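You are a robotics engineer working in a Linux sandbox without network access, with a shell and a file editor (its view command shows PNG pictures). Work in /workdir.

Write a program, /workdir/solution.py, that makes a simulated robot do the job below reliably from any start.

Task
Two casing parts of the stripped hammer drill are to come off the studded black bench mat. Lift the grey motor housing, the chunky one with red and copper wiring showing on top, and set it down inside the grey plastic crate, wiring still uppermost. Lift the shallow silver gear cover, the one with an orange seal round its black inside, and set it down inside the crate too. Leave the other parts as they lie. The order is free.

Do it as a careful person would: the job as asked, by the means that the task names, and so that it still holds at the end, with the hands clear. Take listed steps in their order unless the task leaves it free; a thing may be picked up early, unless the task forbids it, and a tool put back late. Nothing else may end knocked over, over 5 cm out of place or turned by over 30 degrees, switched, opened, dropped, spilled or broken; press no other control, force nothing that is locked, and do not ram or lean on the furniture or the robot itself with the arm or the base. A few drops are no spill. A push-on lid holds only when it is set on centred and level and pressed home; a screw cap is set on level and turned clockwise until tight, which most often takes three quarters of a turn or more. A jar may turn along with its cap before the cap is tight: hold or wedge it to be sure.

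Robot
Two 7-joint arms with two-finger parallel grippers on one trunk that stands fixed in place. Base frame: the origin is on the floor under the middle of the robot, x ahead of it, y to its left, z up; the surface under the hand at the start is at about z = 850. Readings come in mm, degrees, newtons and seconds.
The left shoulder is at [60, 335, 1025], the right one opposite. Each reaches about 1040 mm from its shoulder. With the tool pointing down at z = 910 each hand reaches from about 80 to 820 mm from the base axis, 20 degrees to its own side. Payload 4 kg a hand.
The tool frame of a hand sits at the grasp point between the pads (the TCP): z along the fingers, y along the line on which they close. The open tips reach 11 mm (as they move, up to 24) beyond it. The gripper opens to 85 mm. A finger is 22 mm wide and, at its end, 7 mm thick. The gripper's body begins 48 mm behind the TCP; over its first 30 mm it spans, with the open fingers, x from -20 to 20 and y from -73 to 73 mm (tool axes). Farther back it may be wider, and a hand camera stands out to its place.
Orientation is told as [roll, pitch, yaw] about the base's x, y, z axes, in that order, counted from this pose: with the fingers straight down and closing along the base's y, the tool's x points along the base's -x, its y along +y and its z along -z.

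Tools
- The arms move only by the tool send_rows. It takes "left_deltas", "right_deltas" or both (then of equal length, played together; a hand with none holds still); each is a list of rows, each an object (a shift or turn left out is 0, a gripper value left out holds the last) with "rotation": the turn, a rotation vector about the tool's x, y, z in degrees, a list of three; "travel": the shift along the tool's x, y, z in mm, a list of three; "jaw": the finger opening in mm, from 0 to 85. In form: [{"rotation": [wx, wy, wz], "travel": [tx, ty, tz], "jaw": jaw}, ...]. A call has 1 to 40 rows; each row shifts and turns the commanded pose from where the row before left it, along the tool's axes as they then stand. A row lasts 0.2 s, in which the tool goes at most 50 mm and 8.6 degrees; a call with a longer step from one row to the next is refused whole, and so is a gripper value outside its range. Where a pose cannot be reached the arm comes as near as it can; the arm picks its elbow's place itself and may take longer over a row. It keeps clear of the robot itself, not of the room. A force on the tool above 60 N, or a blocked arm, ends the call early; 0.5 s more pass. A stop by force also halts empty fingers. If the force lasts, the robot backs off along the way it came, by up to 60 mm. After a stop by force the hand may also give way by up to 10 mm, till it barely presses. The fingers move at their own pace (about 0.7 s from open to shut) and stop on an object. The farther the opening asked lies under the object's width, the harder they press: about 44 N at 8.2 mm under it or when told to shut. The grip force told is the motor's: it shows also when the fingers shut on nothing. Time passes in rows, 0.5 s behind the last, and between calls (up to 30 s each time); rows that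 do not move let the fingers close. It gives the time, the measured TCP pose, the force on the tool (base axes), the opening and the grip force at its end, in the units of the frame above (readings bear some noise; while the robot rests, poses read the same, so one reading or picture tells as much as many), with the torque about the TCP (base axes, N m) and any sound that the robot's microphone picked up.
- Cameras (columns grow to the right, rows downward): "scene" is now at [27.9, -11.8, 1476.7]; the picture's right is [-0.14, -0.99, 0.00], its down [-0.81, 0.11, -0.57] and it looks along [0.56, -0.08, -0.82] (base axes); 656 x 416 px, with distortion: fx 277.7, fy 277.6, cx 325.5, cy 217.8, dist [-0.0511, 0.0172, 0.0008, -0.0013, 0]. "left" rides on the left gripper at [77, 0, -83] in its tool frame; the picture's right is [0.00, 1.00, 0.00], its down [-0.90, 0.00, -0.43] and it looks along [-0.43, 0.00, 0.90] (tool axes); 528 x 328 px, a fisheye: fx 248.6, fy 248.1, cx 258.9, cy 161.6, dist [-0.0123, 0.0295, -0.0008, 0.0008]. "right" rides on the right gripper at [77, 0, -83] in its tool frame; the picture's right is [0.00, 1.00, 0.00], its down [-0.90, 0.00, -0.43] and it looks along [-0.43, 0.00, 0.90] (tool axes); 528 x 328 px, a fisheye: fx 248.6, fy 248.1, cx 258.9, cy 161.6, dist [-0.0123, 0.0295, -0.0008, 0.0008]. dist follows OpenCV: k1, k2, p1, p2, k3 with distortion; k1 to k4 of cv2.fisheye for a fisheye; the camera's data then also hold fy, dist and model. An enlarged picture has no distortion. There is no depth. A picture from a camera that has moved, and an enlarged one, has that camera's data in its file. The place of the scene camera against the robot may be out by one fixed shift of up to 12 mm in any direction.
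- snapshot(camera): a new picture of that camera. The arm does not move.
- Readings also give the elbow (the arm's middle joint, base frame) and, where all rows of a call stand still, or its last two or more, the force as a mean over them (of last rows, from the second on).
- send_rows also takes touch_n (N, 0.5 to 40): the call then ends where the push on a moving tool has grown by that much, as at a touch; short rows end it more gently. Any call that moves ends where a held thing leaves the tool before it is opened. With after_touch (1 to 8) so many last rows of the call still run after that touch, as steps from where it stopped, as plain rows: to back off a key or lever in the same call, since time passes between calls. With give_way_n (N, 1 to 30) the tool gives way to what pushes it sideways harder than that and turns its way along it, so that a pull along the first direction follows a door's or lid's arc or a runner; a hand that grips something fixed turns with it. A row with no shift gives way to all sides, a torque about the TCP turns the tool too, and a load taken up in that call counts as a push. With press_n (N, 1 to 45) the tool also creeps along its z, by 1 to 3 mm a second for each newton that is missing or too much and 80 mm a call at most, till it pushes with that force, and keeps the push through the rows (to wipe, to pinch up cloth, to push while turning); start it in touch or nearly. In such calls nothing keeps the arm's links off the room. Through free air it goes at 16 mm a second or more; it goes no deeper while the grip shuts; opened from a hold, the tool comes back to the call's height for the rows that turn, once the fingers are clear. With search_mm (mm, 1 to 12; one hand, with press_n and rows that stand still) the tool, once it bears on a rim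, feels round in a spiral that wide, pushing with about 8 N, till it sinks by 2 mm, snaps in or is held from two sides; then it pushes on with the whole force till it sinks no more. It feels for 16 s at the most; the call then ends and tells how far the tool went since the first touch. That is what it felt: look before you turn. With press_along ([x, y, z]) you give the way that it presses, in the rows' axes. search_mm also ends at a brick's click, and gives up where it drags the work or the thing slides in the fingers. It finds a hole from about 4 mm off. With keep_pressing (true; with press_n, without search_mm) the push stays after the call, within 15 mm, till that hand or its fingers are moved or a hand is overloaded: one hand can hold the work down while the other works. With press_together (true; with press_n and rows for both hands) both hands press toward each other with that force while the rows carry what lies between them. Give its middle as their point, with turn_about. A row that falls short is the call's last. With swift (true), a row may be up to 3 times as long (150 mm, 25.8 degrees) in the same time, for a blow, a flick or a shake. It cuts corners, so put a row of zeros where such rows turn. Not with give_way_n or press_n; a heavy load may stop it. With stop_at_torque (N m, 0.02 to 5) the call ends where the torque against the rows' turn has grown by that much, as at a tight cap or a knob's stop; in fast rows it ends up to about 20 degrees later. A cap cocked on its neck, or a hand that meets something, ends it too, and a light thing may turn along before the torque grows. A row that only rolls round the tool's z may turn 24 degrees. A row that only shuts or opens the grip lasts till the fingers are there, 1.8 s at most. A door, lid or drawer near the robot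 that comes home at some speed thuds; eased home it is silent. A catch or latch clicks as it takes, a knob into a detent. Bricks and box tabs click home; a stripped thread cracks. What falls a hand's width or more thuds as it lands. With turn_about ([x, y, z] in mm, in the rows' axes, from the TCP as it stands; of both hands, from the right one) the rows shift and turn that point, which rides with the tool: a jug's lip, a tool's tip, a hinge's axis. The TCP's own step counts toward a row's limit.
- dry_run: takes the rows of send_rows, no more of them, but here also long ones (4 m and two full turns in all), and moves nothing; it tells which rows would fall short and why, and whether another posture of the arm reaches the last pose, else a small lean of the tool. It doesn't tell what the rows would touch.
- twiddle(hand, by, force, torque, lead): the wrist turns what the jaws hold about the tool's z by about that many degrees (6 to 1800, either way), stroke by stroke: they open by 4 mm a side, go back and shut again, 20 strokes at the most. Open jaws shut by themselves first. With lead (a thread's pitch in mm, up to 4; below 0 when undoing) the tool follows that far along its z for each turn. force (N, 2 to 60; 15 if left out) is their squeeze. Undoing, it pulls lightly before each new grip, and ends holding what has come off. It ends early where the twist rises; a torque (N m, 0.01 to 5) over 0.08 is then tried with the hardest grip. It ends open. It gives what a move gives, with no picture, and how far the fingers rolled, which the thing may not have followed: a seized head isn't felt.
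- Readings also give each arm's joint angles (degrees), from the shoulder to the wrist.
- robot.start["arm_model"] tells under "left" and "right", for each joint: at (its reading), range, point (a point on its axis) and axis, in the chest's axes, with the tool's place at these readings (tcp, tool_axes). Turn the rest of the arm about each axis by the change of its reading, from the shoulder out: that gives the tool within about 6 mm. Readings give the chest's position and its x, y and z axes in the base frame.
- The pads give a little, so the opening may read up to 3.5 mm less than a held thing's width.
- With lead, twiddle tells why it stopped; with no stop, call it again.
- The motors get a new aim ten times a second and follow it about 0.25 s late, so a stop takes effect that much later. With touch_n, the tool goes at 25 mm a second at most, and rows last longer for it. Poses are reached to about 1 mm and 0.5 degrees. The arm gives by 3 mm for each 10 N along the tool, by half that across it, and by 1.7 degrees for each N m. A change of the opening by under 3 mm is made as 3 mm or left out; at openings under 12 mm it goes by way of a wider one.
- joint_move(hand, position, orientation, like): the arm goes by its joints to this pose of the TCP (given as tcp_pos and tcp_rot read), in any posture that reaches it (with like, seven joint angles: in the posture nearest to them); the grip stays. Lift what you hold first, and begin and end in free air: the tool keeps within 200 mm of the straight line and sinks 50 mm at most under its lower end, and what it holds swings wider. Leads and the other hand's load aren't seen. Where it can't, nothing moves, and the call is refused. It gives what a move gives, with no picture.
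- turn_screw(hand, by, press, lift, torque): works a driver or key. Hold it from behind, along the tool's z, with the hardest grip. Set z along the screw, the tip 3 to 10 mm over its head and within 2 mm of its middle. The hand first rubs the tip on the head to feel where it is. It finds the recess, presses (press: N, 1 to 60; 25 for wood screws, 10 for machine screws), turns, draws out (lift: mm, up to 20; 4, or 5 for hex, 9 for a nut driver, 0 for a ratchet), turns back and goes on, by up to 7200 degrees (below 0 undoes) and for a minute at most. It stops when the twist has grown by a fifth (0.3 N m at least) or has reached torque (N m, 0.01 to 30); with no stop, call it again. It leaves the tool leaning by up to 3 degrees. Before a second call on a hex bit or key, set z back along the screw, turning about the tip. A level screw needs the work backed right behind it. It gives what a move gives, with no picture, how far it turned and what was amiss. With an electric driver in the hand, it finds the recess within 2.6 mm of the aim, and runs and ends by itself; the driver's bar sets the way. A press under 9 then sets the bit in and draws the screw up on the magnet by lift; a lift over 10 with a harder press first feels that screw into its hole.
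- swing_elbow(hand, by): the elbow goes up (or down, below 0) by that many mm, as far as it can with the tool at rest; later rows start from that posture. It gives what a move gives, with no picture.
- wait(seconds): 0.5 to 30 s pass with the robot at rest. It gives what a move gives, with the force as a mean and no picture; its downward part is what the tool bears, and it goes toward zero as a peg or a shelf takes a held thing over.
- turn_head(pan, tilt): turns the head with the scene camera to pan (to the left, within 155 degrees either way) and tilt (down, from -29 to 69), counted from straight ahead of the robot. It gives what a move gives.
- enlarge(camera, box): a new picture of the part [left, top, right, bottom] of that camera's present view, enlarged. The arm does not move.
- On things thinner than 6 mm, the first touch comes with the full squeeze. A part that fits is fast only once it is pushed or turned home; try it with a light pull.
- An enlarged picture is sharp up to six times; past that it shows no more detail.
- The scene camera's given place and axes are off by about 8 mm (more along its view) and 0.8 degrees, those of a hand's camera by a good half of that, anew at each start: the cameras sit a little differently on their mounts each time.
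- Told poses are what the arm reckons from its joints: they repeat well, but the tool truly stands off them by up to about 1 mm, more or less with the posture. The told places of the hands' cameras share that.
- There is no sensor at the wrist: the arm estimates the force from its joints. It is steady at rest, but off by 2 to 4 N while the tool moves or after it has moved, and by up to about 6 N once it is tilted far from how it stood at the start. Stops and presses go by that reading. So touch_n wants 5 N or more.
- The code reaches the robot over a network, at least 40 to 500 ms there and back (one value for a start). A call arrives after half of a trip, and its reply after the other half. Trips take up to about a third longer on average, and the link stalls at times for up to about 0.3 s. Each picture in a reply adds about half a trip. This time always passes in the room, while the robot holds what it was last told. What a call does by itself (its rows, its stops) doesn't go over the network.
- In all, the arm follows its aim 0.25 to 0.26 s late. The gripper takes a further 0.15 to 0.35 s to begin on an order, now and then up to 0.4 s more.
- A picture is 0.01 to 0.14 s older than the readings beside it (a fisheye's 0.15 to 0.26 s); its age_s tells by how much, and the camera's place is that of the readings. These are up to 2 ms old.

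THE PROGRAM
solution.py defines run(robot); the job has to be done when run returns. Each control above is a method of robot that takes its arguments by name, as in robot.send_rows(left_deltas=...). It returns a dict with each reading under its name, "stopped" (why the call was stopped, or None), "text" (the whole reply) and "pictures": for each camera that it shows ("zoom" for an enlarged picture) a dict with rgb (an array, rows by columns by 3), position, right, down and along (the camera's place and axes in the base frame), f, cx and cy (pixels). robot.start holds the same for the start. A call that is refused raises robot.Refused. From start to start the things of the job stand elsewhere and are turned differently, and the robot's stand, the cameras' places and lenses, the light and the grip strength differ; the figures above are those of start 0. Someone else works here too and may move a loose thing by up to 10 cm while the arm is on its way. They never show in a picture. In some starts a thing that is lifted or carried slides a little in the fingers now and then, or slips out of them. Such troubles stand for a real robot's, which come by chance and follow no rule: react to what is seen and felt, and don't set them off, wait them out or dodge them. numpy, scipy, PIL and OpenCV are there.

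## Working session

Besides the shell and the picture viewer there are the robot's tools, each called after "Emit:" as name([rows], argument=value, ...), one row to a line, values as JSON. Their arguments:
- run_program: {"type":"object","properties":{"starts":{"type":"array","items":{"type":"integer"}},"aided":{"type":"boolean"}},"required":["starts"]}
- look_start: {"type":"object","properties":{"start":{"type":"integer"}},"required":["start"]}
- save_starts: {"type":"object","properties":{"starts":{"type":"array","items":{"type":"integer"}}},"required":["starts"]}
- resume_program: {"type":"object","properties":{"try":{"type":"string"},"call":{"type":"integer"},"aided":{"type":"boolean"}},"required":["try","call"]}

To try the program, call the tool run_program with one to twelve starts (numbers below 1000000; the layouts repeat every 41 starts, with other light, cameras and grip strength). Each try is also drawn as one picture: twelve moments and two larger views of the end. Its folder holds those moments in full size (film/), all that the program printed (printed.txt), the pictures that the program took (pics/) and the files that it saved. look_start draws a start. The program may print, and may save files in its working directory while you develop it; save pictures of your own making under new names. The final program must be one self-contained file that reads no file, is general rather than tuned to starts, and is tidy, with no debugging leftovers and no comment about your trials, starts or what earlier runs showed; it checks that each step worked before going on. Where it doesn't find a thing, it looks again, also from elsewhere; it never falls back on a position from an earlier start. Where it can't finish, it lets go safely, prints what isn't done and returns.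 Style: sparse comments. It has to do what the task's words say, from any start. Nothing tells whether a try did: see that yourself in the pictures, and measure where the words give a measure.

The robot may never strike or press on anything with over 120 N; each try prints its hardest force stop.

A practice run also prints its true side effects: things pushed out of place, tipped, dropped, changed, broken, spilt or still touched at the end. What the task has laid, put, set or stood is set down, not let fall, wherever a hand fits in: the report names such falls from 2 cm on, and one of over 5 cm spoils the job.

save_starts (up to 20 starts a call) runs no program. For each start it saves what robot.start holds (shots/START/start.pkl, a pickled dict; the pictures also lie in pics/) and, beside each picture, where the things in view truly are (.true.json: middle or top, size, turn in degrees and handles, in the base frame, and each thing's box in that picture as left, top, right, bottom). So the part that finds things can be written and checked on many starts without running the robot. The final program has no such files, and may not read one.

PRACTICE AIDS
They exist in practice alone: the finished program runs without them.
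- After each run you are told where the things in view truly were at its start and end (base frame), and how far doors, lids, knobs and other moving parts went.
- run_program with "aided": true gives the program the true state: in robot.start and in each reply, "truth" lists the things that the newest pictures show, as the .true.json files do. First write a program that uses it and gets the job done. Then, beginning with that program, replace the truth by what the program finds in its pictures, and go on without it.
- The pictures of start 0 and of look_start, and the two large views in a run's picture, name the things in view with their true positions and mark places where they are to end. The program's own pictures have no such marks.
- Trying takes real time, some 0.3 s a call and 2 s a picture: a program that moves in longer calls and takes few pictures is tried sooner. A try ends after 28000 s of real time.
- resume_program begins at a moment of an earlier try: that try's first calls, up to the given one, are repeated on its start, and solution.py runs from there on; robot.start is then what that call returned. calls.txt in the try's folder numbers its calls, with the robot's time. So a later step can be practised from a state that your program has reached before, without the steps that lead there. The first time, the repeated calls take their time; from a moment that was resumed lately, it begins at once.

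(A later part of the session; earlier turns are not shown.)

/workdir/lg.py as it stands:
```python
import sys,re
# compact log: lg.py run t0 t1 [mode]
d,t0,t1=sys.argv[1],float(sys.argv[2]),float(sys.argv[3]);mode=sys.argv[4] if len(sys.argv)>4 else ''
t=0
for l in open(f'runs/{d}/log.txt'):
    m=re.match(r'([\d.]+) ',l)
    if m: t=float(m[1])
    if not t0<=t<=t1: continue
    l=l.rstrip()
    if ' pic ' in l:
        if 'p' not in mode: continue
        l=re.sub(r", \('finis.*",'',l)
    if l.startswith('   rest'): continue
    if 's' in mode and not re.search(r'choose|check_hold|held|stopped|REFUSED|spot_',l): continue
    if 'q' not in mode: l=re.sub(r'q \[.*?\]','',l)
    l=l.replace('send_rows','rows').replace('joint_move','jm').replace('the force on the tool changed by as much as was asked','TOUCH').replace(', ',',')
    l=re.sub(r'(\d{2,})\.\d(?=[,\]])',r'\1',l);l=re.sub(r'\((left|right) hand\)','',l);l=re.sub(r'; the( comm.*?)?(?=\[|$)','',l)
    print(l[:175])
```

```bash
cd /workdir; python lg.py 039_start82 100 900 | grep -v "spot_in_crate\|spot_on_mat" | cut -c1-150 | grep -v "^   saw" | sed -n 1,230p
```

```text
100.8 rows right [658,-169,1119] [-0.4,50,-165] F [-4.1,-0.1,-2.7] w 85.1 0.0 
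112.0 jm right [418,-314,1220] [-0.1,20,-177] F [-2.6,0.4,-1.5] w 85.1 0.0 
   survey None
   next_spot ([354,-422,862],-170,'m',22,'risk',316.8)
   next_spot ([404,-423,862],170,'m',24,'risk',314.7)
   choose_pick ('right',85,'skew',35,'tilt',16,'sw',0.0,'pull',0,-24.2)
121.6 jm right [797,-190,999] [-0.1,16,-179] F [-2.8,0.5,0.9] w 85.1 0.0 
123.2 rows right [797,-190,1000] [-0.1,16,-179] F [-2.9,0.0,1.1] w 46.4 0.0 
125.4 rows right [797,-191,1000] [11,11,-133] F [-2.2,1.1,-3.0] w 46.4 0.1 
129.7 rows right [797,-190,999] [-11,11,134] F [-3.4,1.8,-1.0] w 46.4 0.0 
132.9 rows right [797,-191,1001] [0.1,16,-179] F [-2.8,0.3,-2.5] w 46.4 0.1 
   calibrate {'right': [-3.3,7.7,1.8]}
137.7 rows right [816,-188,918] [0.1,16,-179] F [-3.5,0.3,-0.5] w 46.4 0.0 
147.9 rows right [799,-192,974] [0.0,16,-179] F [-3.7,-1.5,-1.8] w 46.4 0.1 
   choose_pick ('right',85,'skew',35,'tilt',26,'sw',0.0,'pull',0,-29.7)
151.2 jm right [837,-235,995] [-0.1,26,179] F [-5.0,2.0,-3.2] w 46.4 0.1 
152.2 rows right [837,-234,995] [0.0,26,179] F [-4.8,2.0,-2.9] w 46.4 0.1 
155.8 rows right [874,-234,919] [0.0,25,179] F [-4.5,0.4,-2.4] w 46.4 0.0 
157.9 rows right [874,-235,912] [0.0,25,179] F [-3.7,0.4,-0.3] w 46.0 0.0 
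162.0 rows right [874,-234,889] [-0.2,26,179] F [-3.6,-1.2,0.1] w 46.4 0.2  stopped in row 16 : TOUCH
163.0 rows right [873,-235,893] [0.3,25,179] F [-1.7,-1.4,-1.7] w 46.4 0.0 
165.1 rows right [874,-232,902] [-0.3,26,179] F [-2.8,1.6,3.3] w 0.0 21.8 
167.0 rows right [874,-233,902] [-0.3,26,179] F [-3.7,0.0,-3.2] w 26.8 0.1 
168.8 rows right [865,-235,966] [0.1,25,179] F [-1.8,1.2,-1.7] w 26.8 0.0 
   next_spot ([690,-260,850],-120,'m',14,'risk',359.8)
   next_spot ([364,-422,862],-170,'m',26,'risk',339.0)
   choose_pick ('right',56,'skew',35,'tilt',40,'sw',0.0,'pull',0,-21.4)
176.5 jm right [854,-144,985] [0.2,39,167] F [-3.8,-0.9,-2.5] w 26.8 0.0 
177.5 rows right [854,-144,985] [0.2,39,167] F [-3.7,-1.2,-3.0] w 26.8 0.0 
180.8 rows right [908,-155,920] [-0.2,39,167] F [-5.6,-1.2,-2.4] w 26.8 0.1 
182.9 rows right [907,-156,913] [0.0,40,168] F [-3.7,0.4,-1.5] w 26.8 0.0 
187.0 rows right [907,-155,891] [0.1,39,168] F [-4.8,-1.0,-1.0] w 26.8 0.3  stopped in row 16 : TOUCH
188.1 rows right [907,-155,891] [0.1,39,168] F [-3.6,-0.8,-2.9] w 26.8 0.0 
189.7 rows right [907,-156,895] [0.0,40,168] F [-5.5,-1.0,0.0] w 5.5 30.4 
191.2 rows right [907,-156,891] [0.1,40,168] F [-4.6,-1.7,-2.6] w 18.0 0.1 
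193.1 rows right [907,-156,975] [0.0,40,168] F [-3.7,-0.5,-3.5] w 18.0 0.2 
   next_spot ([690,-260,850],-120,'m',14,'risk',359.2)
   next_spot ([364,-422,862],-170,'m',26,'risk',318.2)
   choose_pick ('right',56,'skew',35,'tilt',40,'sw',0.0,'pull',0,-16.2)
200.0 jm right [882,-167,980] [0.1,40,-176] F [-3.5,-0.6,-2.6] w 18.0 0.1 
202.7 jm right [855,-177,984] [-0.1,40,-161] F [-3.8,-0.1,-1.2] w 18.0 0.1 
204.1 rows right [855,-177,985] [-0.2,40,-161] F [-3.8,0.1,-1.6] w 26.8 0.0 
207.5 rows right [908,-160,920] [-0.2,40,-162] F [-4.4,-1.3,-3.2] w 26.8 0.0 
209.3 rows right [908,-160,914] [0.4,39,-161] F [-5.3,-0.3,-3.5] w 26.8 0.1 
213.3 rows right [908,-161,891] [-0.2,40,-161] F [-4.7,0.4,0.2] w 26.8 0.0  stopped in row 16 : TOUCH
214.4 rows right [907,-160,893] [0.5,40,-161] F [-4.2,-0.8,-2.2] w 26.8 0.0 
216.1 rows right [907,-160,896] [0.5,40,-162] F [-5.0,0.1,0.8] w 5.9 30.7 
217.5 rows right [906,-160,892] [0.2,39,-162] F [-5.0,0.4,-1.1] w 18.0 0.0 
219.3 rows right [906,-160,974] [0.2,39,-162] F [-4.0,-0.9,-3.9] w 18.0 0.1 
   next_spot ([690,-260,850],-120,'m',14,'risk',365.5)
   next_spot ([364,-422,862],180,'m',30,'risk',321.1)
   choose_pick ('right',56,'skew',0,'tilt',32,'sw',0.0,'pull',0,-13.8)
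226.3 jm right [865,-162,993] [0.1,32,-174] F [-3.6,0.6,-2.6] w 18.0 0.1 
227.6 rows right [865,-162,992] [0.1,32,-174] F [-3.4,0.8,-2.7] w 22.0 0.0 
230.9 rows right [910,-159,920] [0.2,31,-175] F [-4.8,-1.2,-1.5] w 22.0 0.0 
233.0 rows right [910,-158,916] [-0.4,32,-174] F [-5.1,-0.9,0.3] w 22.0 0.1 
237.2 rows right [909,-157,891] [0.2,31,-174] F [-4.1,1.4,1.7] w 22.0 0.0  stopped in row 17 : TOUCH
238.3 rows right [910,-158,891] [0.2,32,-174] F [-5.6,2.0,3.4] w 22.0 0.1 
239.9 rows right [911,-159,892] [0.4,32,-174] F [-1.4,1.4,1.6] w 5.9 30.9 
   next_spot ([364,-422,862],180,'m',30,'risk',320.8)
244.2 rows right [910,-159,923] [-0.4,31,-175] F [-1.9,1.0,-5.0] w 5.3 30.1 
245.6 rows right [905,-160,968] [0.6,32,-174] F [-4.3,-1.2,-4.5] w 5.3 30.1 
   held 0.67 [919,-188,922] tilt 8.5
   check_hold 3.5
250.9 rows right [629,-281,1094] [0.3,32,156] F [-4.7,0.9,-5.7] w 5.3 30.5 
   held 0.76 [628,-313,1048] tilt 8.5
   check_hold 4.7
   crate_has_moved False
254.4 rows right [558,-281,1104] [0.2,32,155] F [-2.8,-1.7,-3.5] w 0.0 25.8  stopped in row 3 : the held thing left the tool['heard: thud']
256.2 rows right [558,-281,1105] [0.2,32,155] F [-2.1,-1.5,-3.4] w 22.0 0.1 
   choose_pick ('right',236,'skew',0,'tilt',16,'sw',0.0,'pull',0,5.1)
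276.0 jm right [646,-288,1002] [-0.3,16,-21] F [-2.6,0.8,-0.7] w 22.0 0.1 
277.1 rows right [646,-288,1002] [-0.3,16,-22] F [-2.5,0.9,-0.6] w 22.0 0.1 
280.4 rows right [625,-278,921] [0.2,16,-21] F [1.0,-0.4,0.1] w 22.0 0.1 
282.3 rows right [624,-280,914] [0.2,16,-21] F [0.8,-1.8,0.5] w 22.0 0.1 
285.8 rows right [624,-280,892] [-0.3,15,-21] F [0.4,1.8,2.2] w 22.0 0.1  stopped in row 14 : TOUCH
286.9 rows right [625,-280,892] [0.1,15,-21] F [-3.0,0.1,5.6] w 22.4 1.5 
288.5 rows right [626,-280,892] [-0.2,16,-22] F [-1.4,0.5,5.6] w 5.9 30.4 
   next_spot ([424,-423,862],-0.0,'m',30,'risk',1352.2)
293.1 rows right [625,-280,924] [0.3,16,-21] F [0.6,1.1,-4.0] w 5.3 30.3 
294.4 rows right [614,-280,1025] [0.4,15,-22] F [-0.8,-0.1,1.3] w 0.0 23.6  stopped in row 4 : the held thing left the tool
295.9 rows right [614,-280,1025] [0.3,15,-22] F [-2.5,0.0,1.9] w 22.0 0.0 
   next_spot ([430,20,850],-90,'m',37,'risk',802.3)
   next_spot ([424,-423,862],-0.0,'m',30,'risk',285.0)
   choose_pick ('right',56,'skew',0,'tilt',10,'sw',0.0,'pull',0,17.1)
318.8 jm right [618,-245,1003] [0.2,10,155] F [-3.1,0.4,-1.9] w 22.0 0.0 
319.8 rows right [618,-245,1003] [0.3,10,155] F [-2.9,0.6,-2.0] w 22.0 0.1 
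323.2 rows right [631,-251,920] [-0.2,10,155] F [-1.6,1.5,-1.4] w 22.0 0.0 
325.2 rows right [631,-251,914] [-0.2,10,155] F [-2.6,0.3,-1.6] w 22.0 0.0 
329.1 rows right [632,-250,891] [0.0,9.5,155] F [-4.0,-0.7,-0.3] w 22.0 0.2  stopped in row 15 : TOUCH
330.1 rows right [632,-251,891] [-0.3,10,155] F [-1.9,-0.7,3.1] w 22.0 0.1 
331.7 rows right [631,-252,892] [0.4,10,155] F [-3.2,-2.3,3.4] w 5.5 30.9 
   next_spot ([424,-423,862],-0.0,'m',30,'risk',284.3)
336.1 rows right [631,-252,923] [0.1,10,155] F [-2.6,0.1,-4.2] w 5.3 30.5 
337.8 rows right [630,-252,1094] [0.4,10,155] F [-1.4,-1.2,-4.9] w 5.3 30.2 
   held 0.7 [625,-281,1047] tilt 8.5
   check_hold 4.4
   crate_has_moved False
345.0 rows right [393,-412,1104] [0.2,10,-122] F [0.1,0.4,-3.7] w 5.3 30.1 
   held 0.6 [420,-421,1058] tilt 9.7
   check_hold 3.5
   crate_has_moved False
350.2 rows right [393,-410,949] [0.5,10,-122] F [-3.4,1.0,-2.5] w 5.3 30.1 
354.0 rows right [392,-411,905] [1.2,10,-122] F [-1.0,-0.2,-1.5] w 5.5 30.2  stopped in row 14 : TOUCH
355.4 rows right [392,-411,904] [0.5,10,-122] F [-0.5,0.0,-2.4] w 22.0 0.1 
358.0 rows right [391,-412,1071] [0.6,10,-122] F [-2.5,1.8,-0.3] w 22.0 0.0 
   choose_pick ('left',np.float64(81.2),'skew',0,'tilt',38,'sw',-50,'pull',16,-17.6)
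364.7 jm right [494,-213,1225] [0.1,14,-165] F [-3.7,-0.5,-2.1] w 22.0 0.1 
369.0 jm right [284,-753,1214] [-0.1,14,117] F [-1.3,0.3,-0.8] w 22.0 0.0 
373.4 jm left [494,213,1225] [0.0,15,164] F [-0.9,0.4,-0.4] w 85.1 0.1 
377.4 jm left [781,201,1037] [-0.2,37,171] F [-1.3,0.7,-1.2] w 85.1 0.1 
379.1 rows left [781,201,1037] [-0.1,37,171] F [-1.3,0.5,-1.2] w 60.5 0.0 
381.1 rows left [780,201,1037] [29,26,-136] F [-1.1,0.2,-1.0] w 60.5 0.1 
385.4 rows left [781,201,1038] [-28,25,119] F [-1.4,0.4,-0.9] w 60.5 0.0 
388.3 rows left [780,201,1037] [0.2,37,171] F [0.2,0.1,-1.7] w 60.5 0.1 
   calibrate {'right': [-3.3,7.7,1.8],'left': [4.3,1.5,-7.3]}
392.8 rows left [827,189,970] [0.1,38,171] F [-1.1,0.1,0.4] w 60.5 0.1 
394.6 rows left [827,187,964] [-0.7,37,170] F [-0.8,0.8,0.2] w 60.5 0.1 
398.6 rows left [827,187,943] [0.0,38,171] F [-1.2,0.0,0.1] w 60.5 0.1  stopped in row 16 : TOUCH
399.6 rows left [826,187,943] [0.0,38,171] F [0.8,-0.1,2.0] w 60.5 0.3 
402.0 rows left [826,189,944] [-0.2,38,171] F [-1.2,2.1,3.3] w 53.2 30.3 
   next_spot ([430,20,850],-105,'m',30,'risk',531.8)
406.7 rows left [811,190,977] [-0.1,37,171] F [-1.0,-0.1,-12] w 53.2 30.6 
408.3 rows left [810,192,1050] [-0.3,38,171] F [-1.8,0.2,-11] w 52.4 29.2 
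   held 0.61 [822,185,952] tilt 11.9
   check_hold 4.2
413.1 rows left [585,365,1022] [0.1,38,171] F [-1.0,1.6,-12] w 52.4 29.1 
   held 0.63 [597,357,924] tilt 12.1
   check_hold 4.1
418.0 rows left [437,241,1006] [-0.2,38,156] F [-0.4,0.5,-11] w 52.4 28.8 
   held 0.63 [447,231,907] tilt 12.5
   check_hold 4.7
   nearest_spot ([430,20,850],-105,'m',30,'risk',27.0)
421.3 rows left [436,241,1007] [-0.2,38,156] F [-0.3,1.2,-12] w 52.4 28.6 
   held 0.63 [446,231,908] tilt 12.5
   check_hold 4.7
425.9 rows left [437,25,1006] [0.0,38,156] F [-1.3,1.2,-12] w 52.4 29.0 
   held 0.63 [447,14,907] tilt 12.2
   check_hold 4.3
428.2 rows left [437,24,994] [-0.3,37,156] F [-1.1,1.3,-11] w 52.4 29.0 
431.6 rows left [441,24,959] [0.3,39,156] F [-2.1,1.0,-11] w 52.4 29.5  stopped in row 13 : TOUCH
   held 0.65 [446,15,860] tilt 8.4
   check_hold 4.7
434.4 rows left [441,24,960] [0.3,39,156] F [-0.8,0.3,-0.2] w 60.1 0.0 
435.9 rows left [440,23,999] [0.3,39,156] F [-2.1,1.9,-1.5] w 60.1 0.1 
   next_spot ([355,-232,862],-150,'m',11,'risk',348.5)
   next_spot ([394,-263,862],-50,'m',31,'risk',312.3)
   choose_pick ('right',84,'skew',0,'tilt',10,'sw',0.0,'pull',16,6.0)
444.2 jm left [494,213,1225] [-0.3,15,164] F [0.2,0.5,-1.5] w 60.1 0.1 
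448.6 jm left [285,754,1215] [0.2,14,-117] F [0.7,-1.5,-0.7] w 60.1 0.1 
452.9 jm right [494,-212,1224] [0.2,15,-165] F [-1.5,-0.4,-2.4] w 22.0 0.1 
457.4 jm right [444,22,1052] [-0.1,10,159] F [-3.3,-0.3,-1.9] w 22.0 0.1 
459.1 rows right [444,21,1052] [-0.1,10,159] F [-2.8,-0.2,-1.8] w 60.1 0.1 
462.5 rows right [456,16,968] [0.2,9.9,158] F [-3.1,1.1,-0.9] w 60.1 0.1 
464.4 rows right [457,16,963] [0.2,9.9,158] F [-3.9,-0.5,-0.3] w 60.1 0.1 
468.3 rows right [456,17,941] [-0.3,10,159] F [-4.0,0.1,0.4] w 60.1 0.6  stopped in row 15 : TOUCH
469.3 rows right [456,16,941] [0.0,10,159] F [-4.7,-0.6,2.6] w 60.1 0.5 
471.4 rows right [456,17,943] [-0.8,10,158] F [-2.7,-0.4,3.2] w 52.8 31.6 
   next_spot ([394,-263,862],-50,'m',31,'risk',311.3)
475.1 rows right [441,20,974] [0.0,10,158] F [-2.1,-0.1,-13] w 52.8 31.1 
476.2 rows right [441,21,999] [-0.7,10,158] F [-2.6,0.6,-12] w 52.8 29.9 
   held 0.56 [440,15,907] tilt 8.6
   check_hold -1.0
482.0 rows right [395,-46,1151] [-0.9,10,-82] F [-1.4,0.3,-1.6] w 0.0 12.2  stopped in row 17 : the held thing left the tool['heard: thud']
483.7 rows right [395,-46,1151] [-0.9,10,-82] F [-1.4,0.2,-1.7] w 59.6 0.0 
   next_spot ([390,20,850],-120,'m',37,'risk',347.8)
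   next_spot ([384,-262,862],-60,'m',31,'risk',300.1)
   choose_pick ('right',84,'skew',0,'tilt',10,'sw',0.0,'pull',16,6.0)
495.7 jm right [386,-27,1053] [-0.1,9.9,-90] F [-2.2,-0.4,-1.3] w 60.1 0.0 
496.7 rows right [386,-27,1053] [0.0,9.9,-90] F [-2.2,-0.4,-1.4] w 60.1 0.1 
500.0 rows right [387,-12,968] [-0.1,9.9,-90] F [-1.8,0.2,-0.4] w 59.6 0.0 
501.9 rows right [388,-13,963] [0.0,9.9,-90] F [-1.6,-0.1,0.3] w 59.6 0.0 
505.7 rows right [388,-13,941] [-0.1,10,-89] F [-3.1,-0.7,0.8] w 60.1 0.0  stopped in row 15 : TOUCH
506.7 rows right [388,-12,942] [0.4,9.8,-89] F [-2.1,-0.5,2.7] w 60.1 0.4 
508.7 rows right [388,-12,943] [-0.1,9.9,-89] F [-3.0,-0.6,6.5] w 52.8 31.9 
   next_spot ([384,-262,862],-60,'m',31,'risk',300.2)
512.8 rows right [387,-29,974] [0.0,9.9,-89] F [-3.0,-0.3,-12] w 52.8 31.2 
514.6 rows right [387,-28,1141] [0.2,9.9,-89] F [-1.8,1.0,-13] w 51.9 29.1 
   held 0.49 [392,-26,1042] tilt 10.2
   check_hold 5.3
   crate_has_moved False
   nearest_spot ([394,-40,850],7.0,'m',0.0,'risk',0.0)
519.5 rows right [388,-28,1117] [0.0,10,-89] F [-1.4,-0.6,-9.6] w 51.9 29.0 
   held 0.49 [391,-24,1018] tilt 11.2
   check_hold 5.5
522.3 rows right [388,-28,1140] [-0.4,9.9,-89] F [0.7,0.3,-12] w 51.9 28.9 
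   held 0.49 [392,-26,1042] tilt 10.3
   check_hold 5.0
525.8 rows right [389,-28,1010] [-0.1,9.7,-89] F [-1.3,0.8,-1.8] w 0.0 2.0  stopped in row 8 : the held thing left the tool
527.6 rows right [389,-28,1011] [-0.2,9.6,-89] F [-1.1,0.0,-1.9] w 60.5 0.0 
529.0 rows right [389,-28,1050] [-0.1,9.7,-89] F [-1.1,1.0,-3.1] w 60.5 0.0 
   next_spot ([390,20,850],-120,'m',37,'risk',347.8)
   next_spot ([384,-262,862],-50,'m',33,'risk',294.5)
   choose_pick ('right',84,'skew',0,'tilt',10,'sw',0.0,'pull',16,6.0)
541.4 jm right [384,-24,1053] [-0.2,9.9,-94] F [-0.1,1.5,-1.8] w 60.5 0.1 
542.4 rows right [384,-24,1053] [-0.2,10,-94] F [0.1,1.8,-2.0] w 60.5 0.0 
545.7 rows right [386,-10,969] [0.2,9.8,-94] F [-1.2,0.4,-0.2] w 60.5 0.0 
547.8 rows right [386,-9.7,962] [0.2,10,-93] F [-0.8,0.1,-0.8] w 60.5 0.1 
551.4 rows right [386,-10,941] [-0.4,9.8,-94] F [-3.0,1.0,1.1] w 60.5 0.7  stopped in row 14 : TOUCH
552.4 rows right [386,-10,941] [0.1,10,-94] F [-1.6,0.1,3.9] w 60.5 0.8 
554.3 rows right [386,-10,943] [0.0,10,-94] F [-2.7,-1.9,7.1] w 52.8 31.6 
   next_spot ([384,-262,862],-50,'m',33,'risk',295.4)
558.3 rows right [384,-25,975] [0.2,10,-94] F [-1.5,0.7,-13] w 52.8 31.1 
560.1 rows right [384,-25,1140] [-0.1,10,-94] F [-2.4,-1.1,-13] w 52.8 31.9 
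   held 0.5 [390,-23,1047] tilt 10.1
   check_hold 0.1
565.7 rows right [390,-251,1154] [0.0,10,-146] F [-1.6,-0.8,-12] w 51.7 28.9 
   held 0.49 [396,-253,1052] tilt 11.1
   check_hold 7.7
   crate_has_moved False
574.7 rows right [389,-252,1006] [-0.2,10,-146] F [-1.1,-0.4,-13] w 51.7 28.6 
578.3 rows right [389,-251,965] [0.5,10,-146] F [-3.7,0.0,-11] w 51.7 27.6  stopped in row 14 : TOUCH
579.8 rows right [389,-251,964] [0.3,10,-146] F [-3.1,0.4,-3.2] w 60.5 0.1 
581.8 rows right [390,-252,1070] [0.1,10,-146] F [-0.9,0.6,-2.0] w 60.5 0.1 
585.1 jm right [413,-332,1219] [-0.1,19,179] F [-4.5,0.0,-4.1] w 60.5 0.1 
589.1 jm right [494,-213,1225] [0.0,14,-165] F [-3.2,-0.4,-2.8] w 60.5 0.1 
593.4 jm right [285,-753,1215] [0.1,14,117] F [-1.0,0.5,-3.3] w 60.5 0.0 
```

View /workdir/runs/039_start82/film.png

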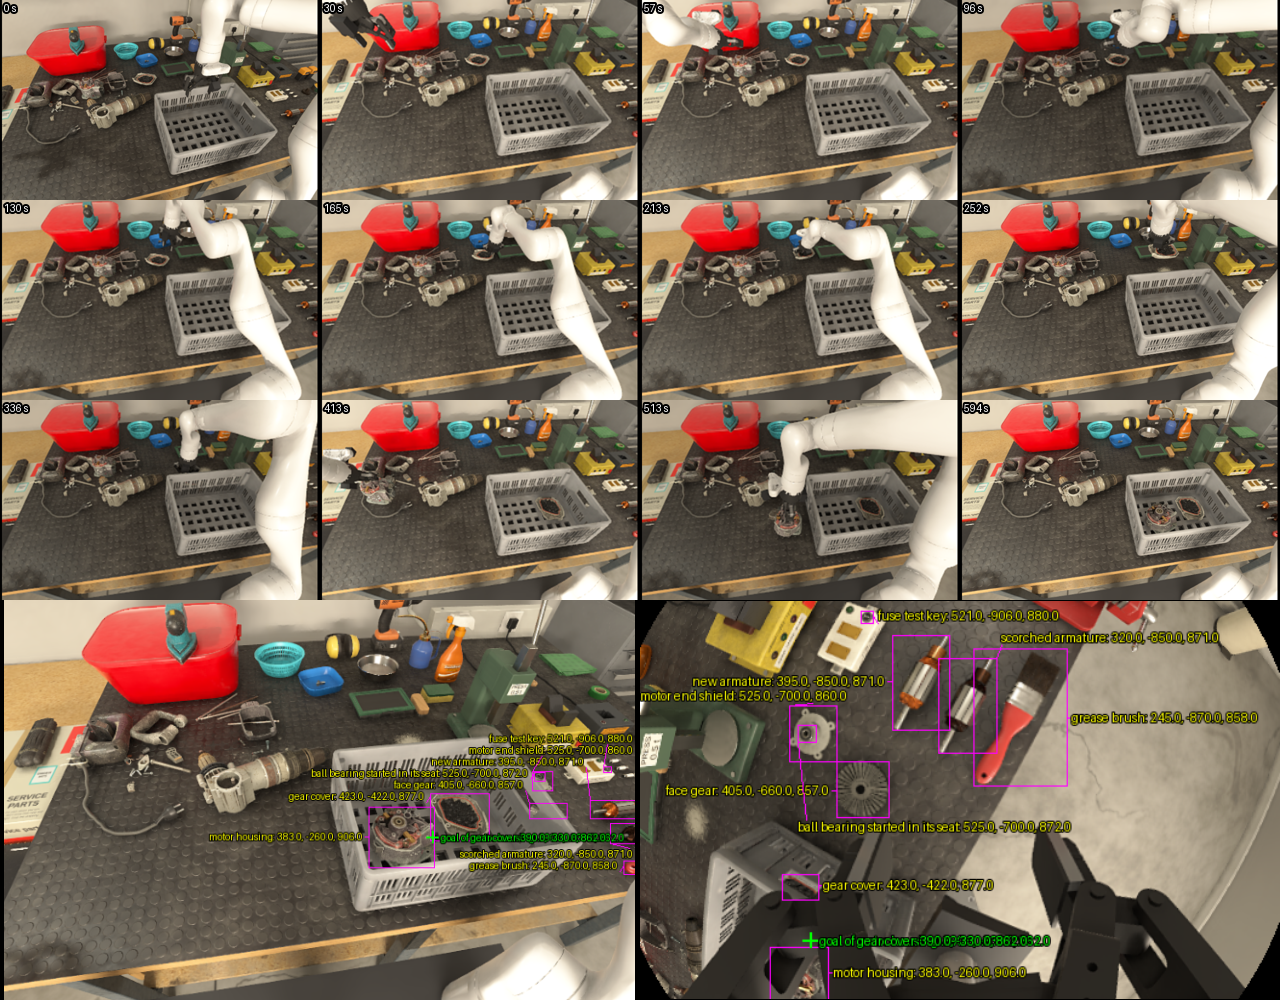

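```bash
cd /workdir && wc -l src/*.py && cat mk.sh && cat src/a_head.py src/b_arm.py
```

```text
  116 src/a_head.py
  108 src/b_arm.py
  296 src/c_see.py
  247 src/d_plan.py
  528 src/e_rig.py
   49 src/f_dbg.py
   23 src/f_exp.py
 1367 total
cd /workdir/src; cat a_head.py c_see.py b_arm.py d_plan.py e_rig.py > ../m.py
if [ "$1" = final ]; then cp ../m.py ../solution.py; else cat ../m.py f_dbg.py > ../solution.py; fi
"""Move the gear cover and the motor housing from the bench mat into the crate."""
from collections import namedtuple

import cv2
import numpy as np
from scipy import ndimage, sparse
from scipy.sparse.csgraph import dijkstra
from scipy.spatial.transform import Rotation

MAT_Z = 850.0
CLUTTER_HEIGHT = 100.0
UP = np.array([0.0, 0.0, 1.0])
FINGERS_DOWN = np.diag([-1.0, 1.0, -1.0])
OUTWARD = {"left": 1, "right": -1}


class Trouble(Exception):
    """A step did not work out."""


class Hopeless(Exception):
    """A part cannot be found or cannot be reached."""


# ---------------------------------------------------------------- geometry

def unit(v):
    return v / np.linalg.norm(v, axis=-1, keepdims=True)


def wrap(deg):
    return (deg + 180) % 360 - 180


def bearing(v):
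    return np.degrees(np.arctan2(v[..., 1], v[..., 0]))


def rot_z(deg):
    c, s = np.cos(np.radians(deg)), np.sin(np.radians(deg))
    o = np.zeros_like(c)
    return np.stack([c, -s, o, s, c, o, o, o, o + 1], -1).reshape(o.shape + (3, 3))


def rot_y(deg):
    c, s = np.cos(np.radians(deg)), np.sin(np.radians(deg))
    o = np.zeros_like(c)
    return np.stack([c, o, s, o, o + 1, o, -s, o, c], -1).reshape(o.shape + (3, 3))


def rot_vec(deg):
    return Rotation.from_rotvec(deg, degrees=True).as_matrix()


COMPASS = rot_z(np.arange(0.0, 360, 15))[..., 0]


def turned(axes, v):
    return (axes @ np.asarray(v, float)[..., None])[..., 0]


def leaning(azimuth, tilt):
    """Tool axes with the fingers tilted from straight down toward azimuth, camera on top."""
    return rot_z(azimuth) @ rot_y(180.0 - tilt) @ rot_z(180.0)


class Pose(namedtuple("Pose", "pos axes")):
    """A place and orientation, or a stack of them."""

    def carry(self, points):
        return points @ self.axes.swapaxes(-1, -2) + self.pos[..., None, :]

    def local(self, points):
        return (points - self.pos) @ self.axes

    def then(self, inner):
        return Pose(self.pos + turned(self.axes, inner.pos), self.axes @ inner.axes)

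    def inverse(self):
        back = self.axes.swapaxes(-1, -2)
        return Pose(-turned(back, self.pos), back)

    def shifted(self, by):
        return Pose(self.pos + by, self.axes)

    def pick(self, index):
        return Pose(self.pos[index], self.axes[index])

    @property
    def yaw(self):
        return bearing(self.axes[..., 0])

    @property
    def tilt(self):
        return np.degrees(np.arccos(np.clip(self.axes[..., 2, 2], -1, 1)))


def turn_about(point, degrees):
    axes = rot_vec(degrees)
    return Pose(point - axes @ point, axes)


def on_mat(pose):
    return Pose(np.array([*pose.pos[:2], MAT_Z]), rot_z(pose.yaw))


def apart(first, second, radius):
    """About how far points at this radius differ between two poses."""
    turn = np.linalg.norm(first.axes - second.axes, axis=(-2, -1)) / np.sqrt(2)
    return np.linalg.norm(first.pos - second.pos, axis=-1) + radius * turn


def gaps(first, second):
    """Gaps between two convex outlines (or stacks of them), seen from above."""
    return ((second @ COMPASS.T).min(-2) - (first @ COMPASS.T).max(-2)).max(-1)


# ---------------------------------------------------------------- arm model

SHOULDER_TORQUE = 33.6


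def tip_reach(opening):
    """How far the fingertips stand beyond the TCP; they swing forward as they close."""
    return 11 + 0.92 * (np.sqrt(57.15 ** 2 - (opening / 2 - 4.9) ** 2) - 43.04)


def finger_corner(opening):
    """Midway between the fingertips' corners that come lowest when the tool leans."""
    return np.array([-11, 0, tip_reach(opening)])


def hand_spheres(opening):
    """Spheres (x, y, z, radius) in the tool frame that cover hand, camera and wrist."""
    half, tip = opening / 2, tip_reach(opening)
    sided = [(0, half + 4, tip - 8, 12), (0, half + 10, tip - 30, 15),
             (0, half / 2 + 31, -45, 20), (0, half / 2 + 31, -68, 20),
             (0, 20, -70, 24), (55, 28, -158, 24)]
    middle = [(0, 0, z, 48) for z in range(-115, -320, -38)]
    middle += [(80, 0, -96, 25), (50, 0, -115, 22)]
    return np.array(sided + [(x, -y, z, r) for x, y, z, r in sided] + middle, float)


class Arm:
    """Shoulder-elbow-wrist model of one arm; swivel is the elbow's angle from straight up."""

    def __init__(self, start, hand):
        self.name = hand
        model = start["arm_model"][hand]
        points = np.array(model["point"])
        self.shoulder = np.append(points[0, :2], points[1, 2]) + start["chest position"]
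        self.upper = np.linalg.norm(points[3] - points[1])
        self.fore = np.linalg.norm(points[5] - points[3])
        self.hand = np.linalg.norm(model["tcp"] - points[5])
        k = round(model["axis"][0][2])
        self.signs = np.array([k, 1, -k, 1, -k, 1, -k])
        self.limits = np.array(model["range"])
        self.mount = np.eye(3)
        self.mount = self.forward(np.array(model["at"]))[2].axes.T @ np.array(model["tool_axes"]).T

    def forward(self, joints):
        q = np.moveaxis(joints * self.signs, -1, 0)
        upper = rot_z(q[0]) @ rot_y(q[1])
        fore = upper @ rot_z(q[2]) @ rot_y(q[3])
        hand = fore @ rot_z(q[4]) @ rot_y(q[5]) @ rot_z(q[6])
        elbow = self.shoulder + self.upper * upper[..., 2]
        wrist = elbow + self.fore * fore[..., 2]
        return elbow, wrist, Pose(wrist + self.hand * hand[..., 2], hand @ self.mount)

    def spare_reach(self, tool):
        wrist = tool.pos - self.hand * tool.axes[..., 2]
        return self.upper + self.fore - np.linalg.norm(wrist - self.shoulder, axis=-1)

    def inverse(self, tool, swivel=0.0):
        def polar(frame, v):
            v = turned(frame.swapaxes(-1, -2), v)
            return bearing(v), np.degrees(np.arccos(np.clip(v[..., 2], -1, 1)))

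        span = tool.pos - self.hand * tool.axes[..., 2] - self.shoulder
        length = np.linalg.norm(span, axis=-1, keepdims=True)
        along = (self.upper ** 2 - self.fore ** 2 + length ** 2) / (2 * length)
        out = np.sqrt(np.maximum(self.upper ** 2 - along ** 2, 1))
        side = unit(np.cross(UP, span))
        angle = np.radians(swivel)[..., None]
        upper = unit(along * unit(span) + out * (np.cos(angle) * np.cross(unit(span), side)
                                                 + np.sin(angle) * side))
        q1, q2 = polar(np.eye(3), upper)
        backward = abs(wrap(q1 - bearing(span))) > 100
        q1, q2 = wrap(q1 + 180 * backward), np.where(backward, -q2, q2)
        frame = rot_z(q1) @ rot_y(q2)
        q3, q4 = polar(frame, unit(span - self.upper * upper))
        frame = frame @ rot_z(q3) @ rot_y(q4)
        q5, q6 = polar(frame, tool.axes[..., 2])
        q7, _ = polar(frame @ rot_z(q5) @ rot_y(q6), (tool.axes @ self.mount.T)[..., 0])
        return np.stack([q1, q2, q3, q4, q5, q6, q7], -1) * self.signs

    def shoulder_torque(self, joints, weight):
        elbow, wrist, tool = self.forward(joints)
        moment = (20.5 * unit(elbow - self.shoulder) + 9.2 * unit(wrist - elbow) + 3.1 * tool.axes[..., 2]
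                  + weight * (tool.pos - self.shoulder) / 1000)
        return (moment * rot_z(joints[..., 0] * self.signs[0])[..., 0]).sum(-1)

    def ease(self, tool, joints, crate, weight):
        """Margin of a posture to reach, joint limits, strength and the room (about mm)."""
        elbow, wrist, _ = self.forward(joints)
        to_limit = np.minimum(joints - self.limits[:, 0], self.limits[:, 1] - joints).min(-1)
        upper = np.stack([self.shoulder + t * (elbow - self.shoulder) for t in np.linspace(0.16, 1, 15)], -2)
        fore = np.stack([elbow + t * (wrist - elbow) for t in np.linspace(0.1, 1, 8)], -2)
        links = np.concatenate([upper, fore], -2)
        room = np.minimum(links[..., 2] - CLUTTER_Z, wall_distance(crate, links)) - np.repeat([58, 48], [15, 8])
        head = np.linalg.norm(links[..., :2], axis=-1).min(-1) - 190
        return np.minimum.reduce([2 * self.spare_reach(tool), 2 * (to_limit - 3),
                                  2 * (joints[..., 5] - 12), room.min(-1), head,
                                  8 * (SHOULDER_TORQUE - self.shoulder_torque(joints, weight))])

    def best_posture(self, tools, crate, weight=0.0, swivels=(0, -12, 12, -25, 25, -40, 40, -50, 50, -60, 60)):
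        """Swivel and margin that best suit a short run of tool poses (or stacks of them)."""
        swivels = np.array(swivels, float)
        loaded = list(zip(tools, np.broadcast_to(weight, len(tools))))
        margins = np.array([np.min([self.ease(t, self.inverse(t, s), crate, w) for t, w in loaded], 0)
                            for s in swivels])
        best = (np.minimum(margins, 40).T - 0.2 * abs(swivels)).T.argmax(0)
        return swivels[best], np.take_along_axis(margins, best[None], 0)[0]
```

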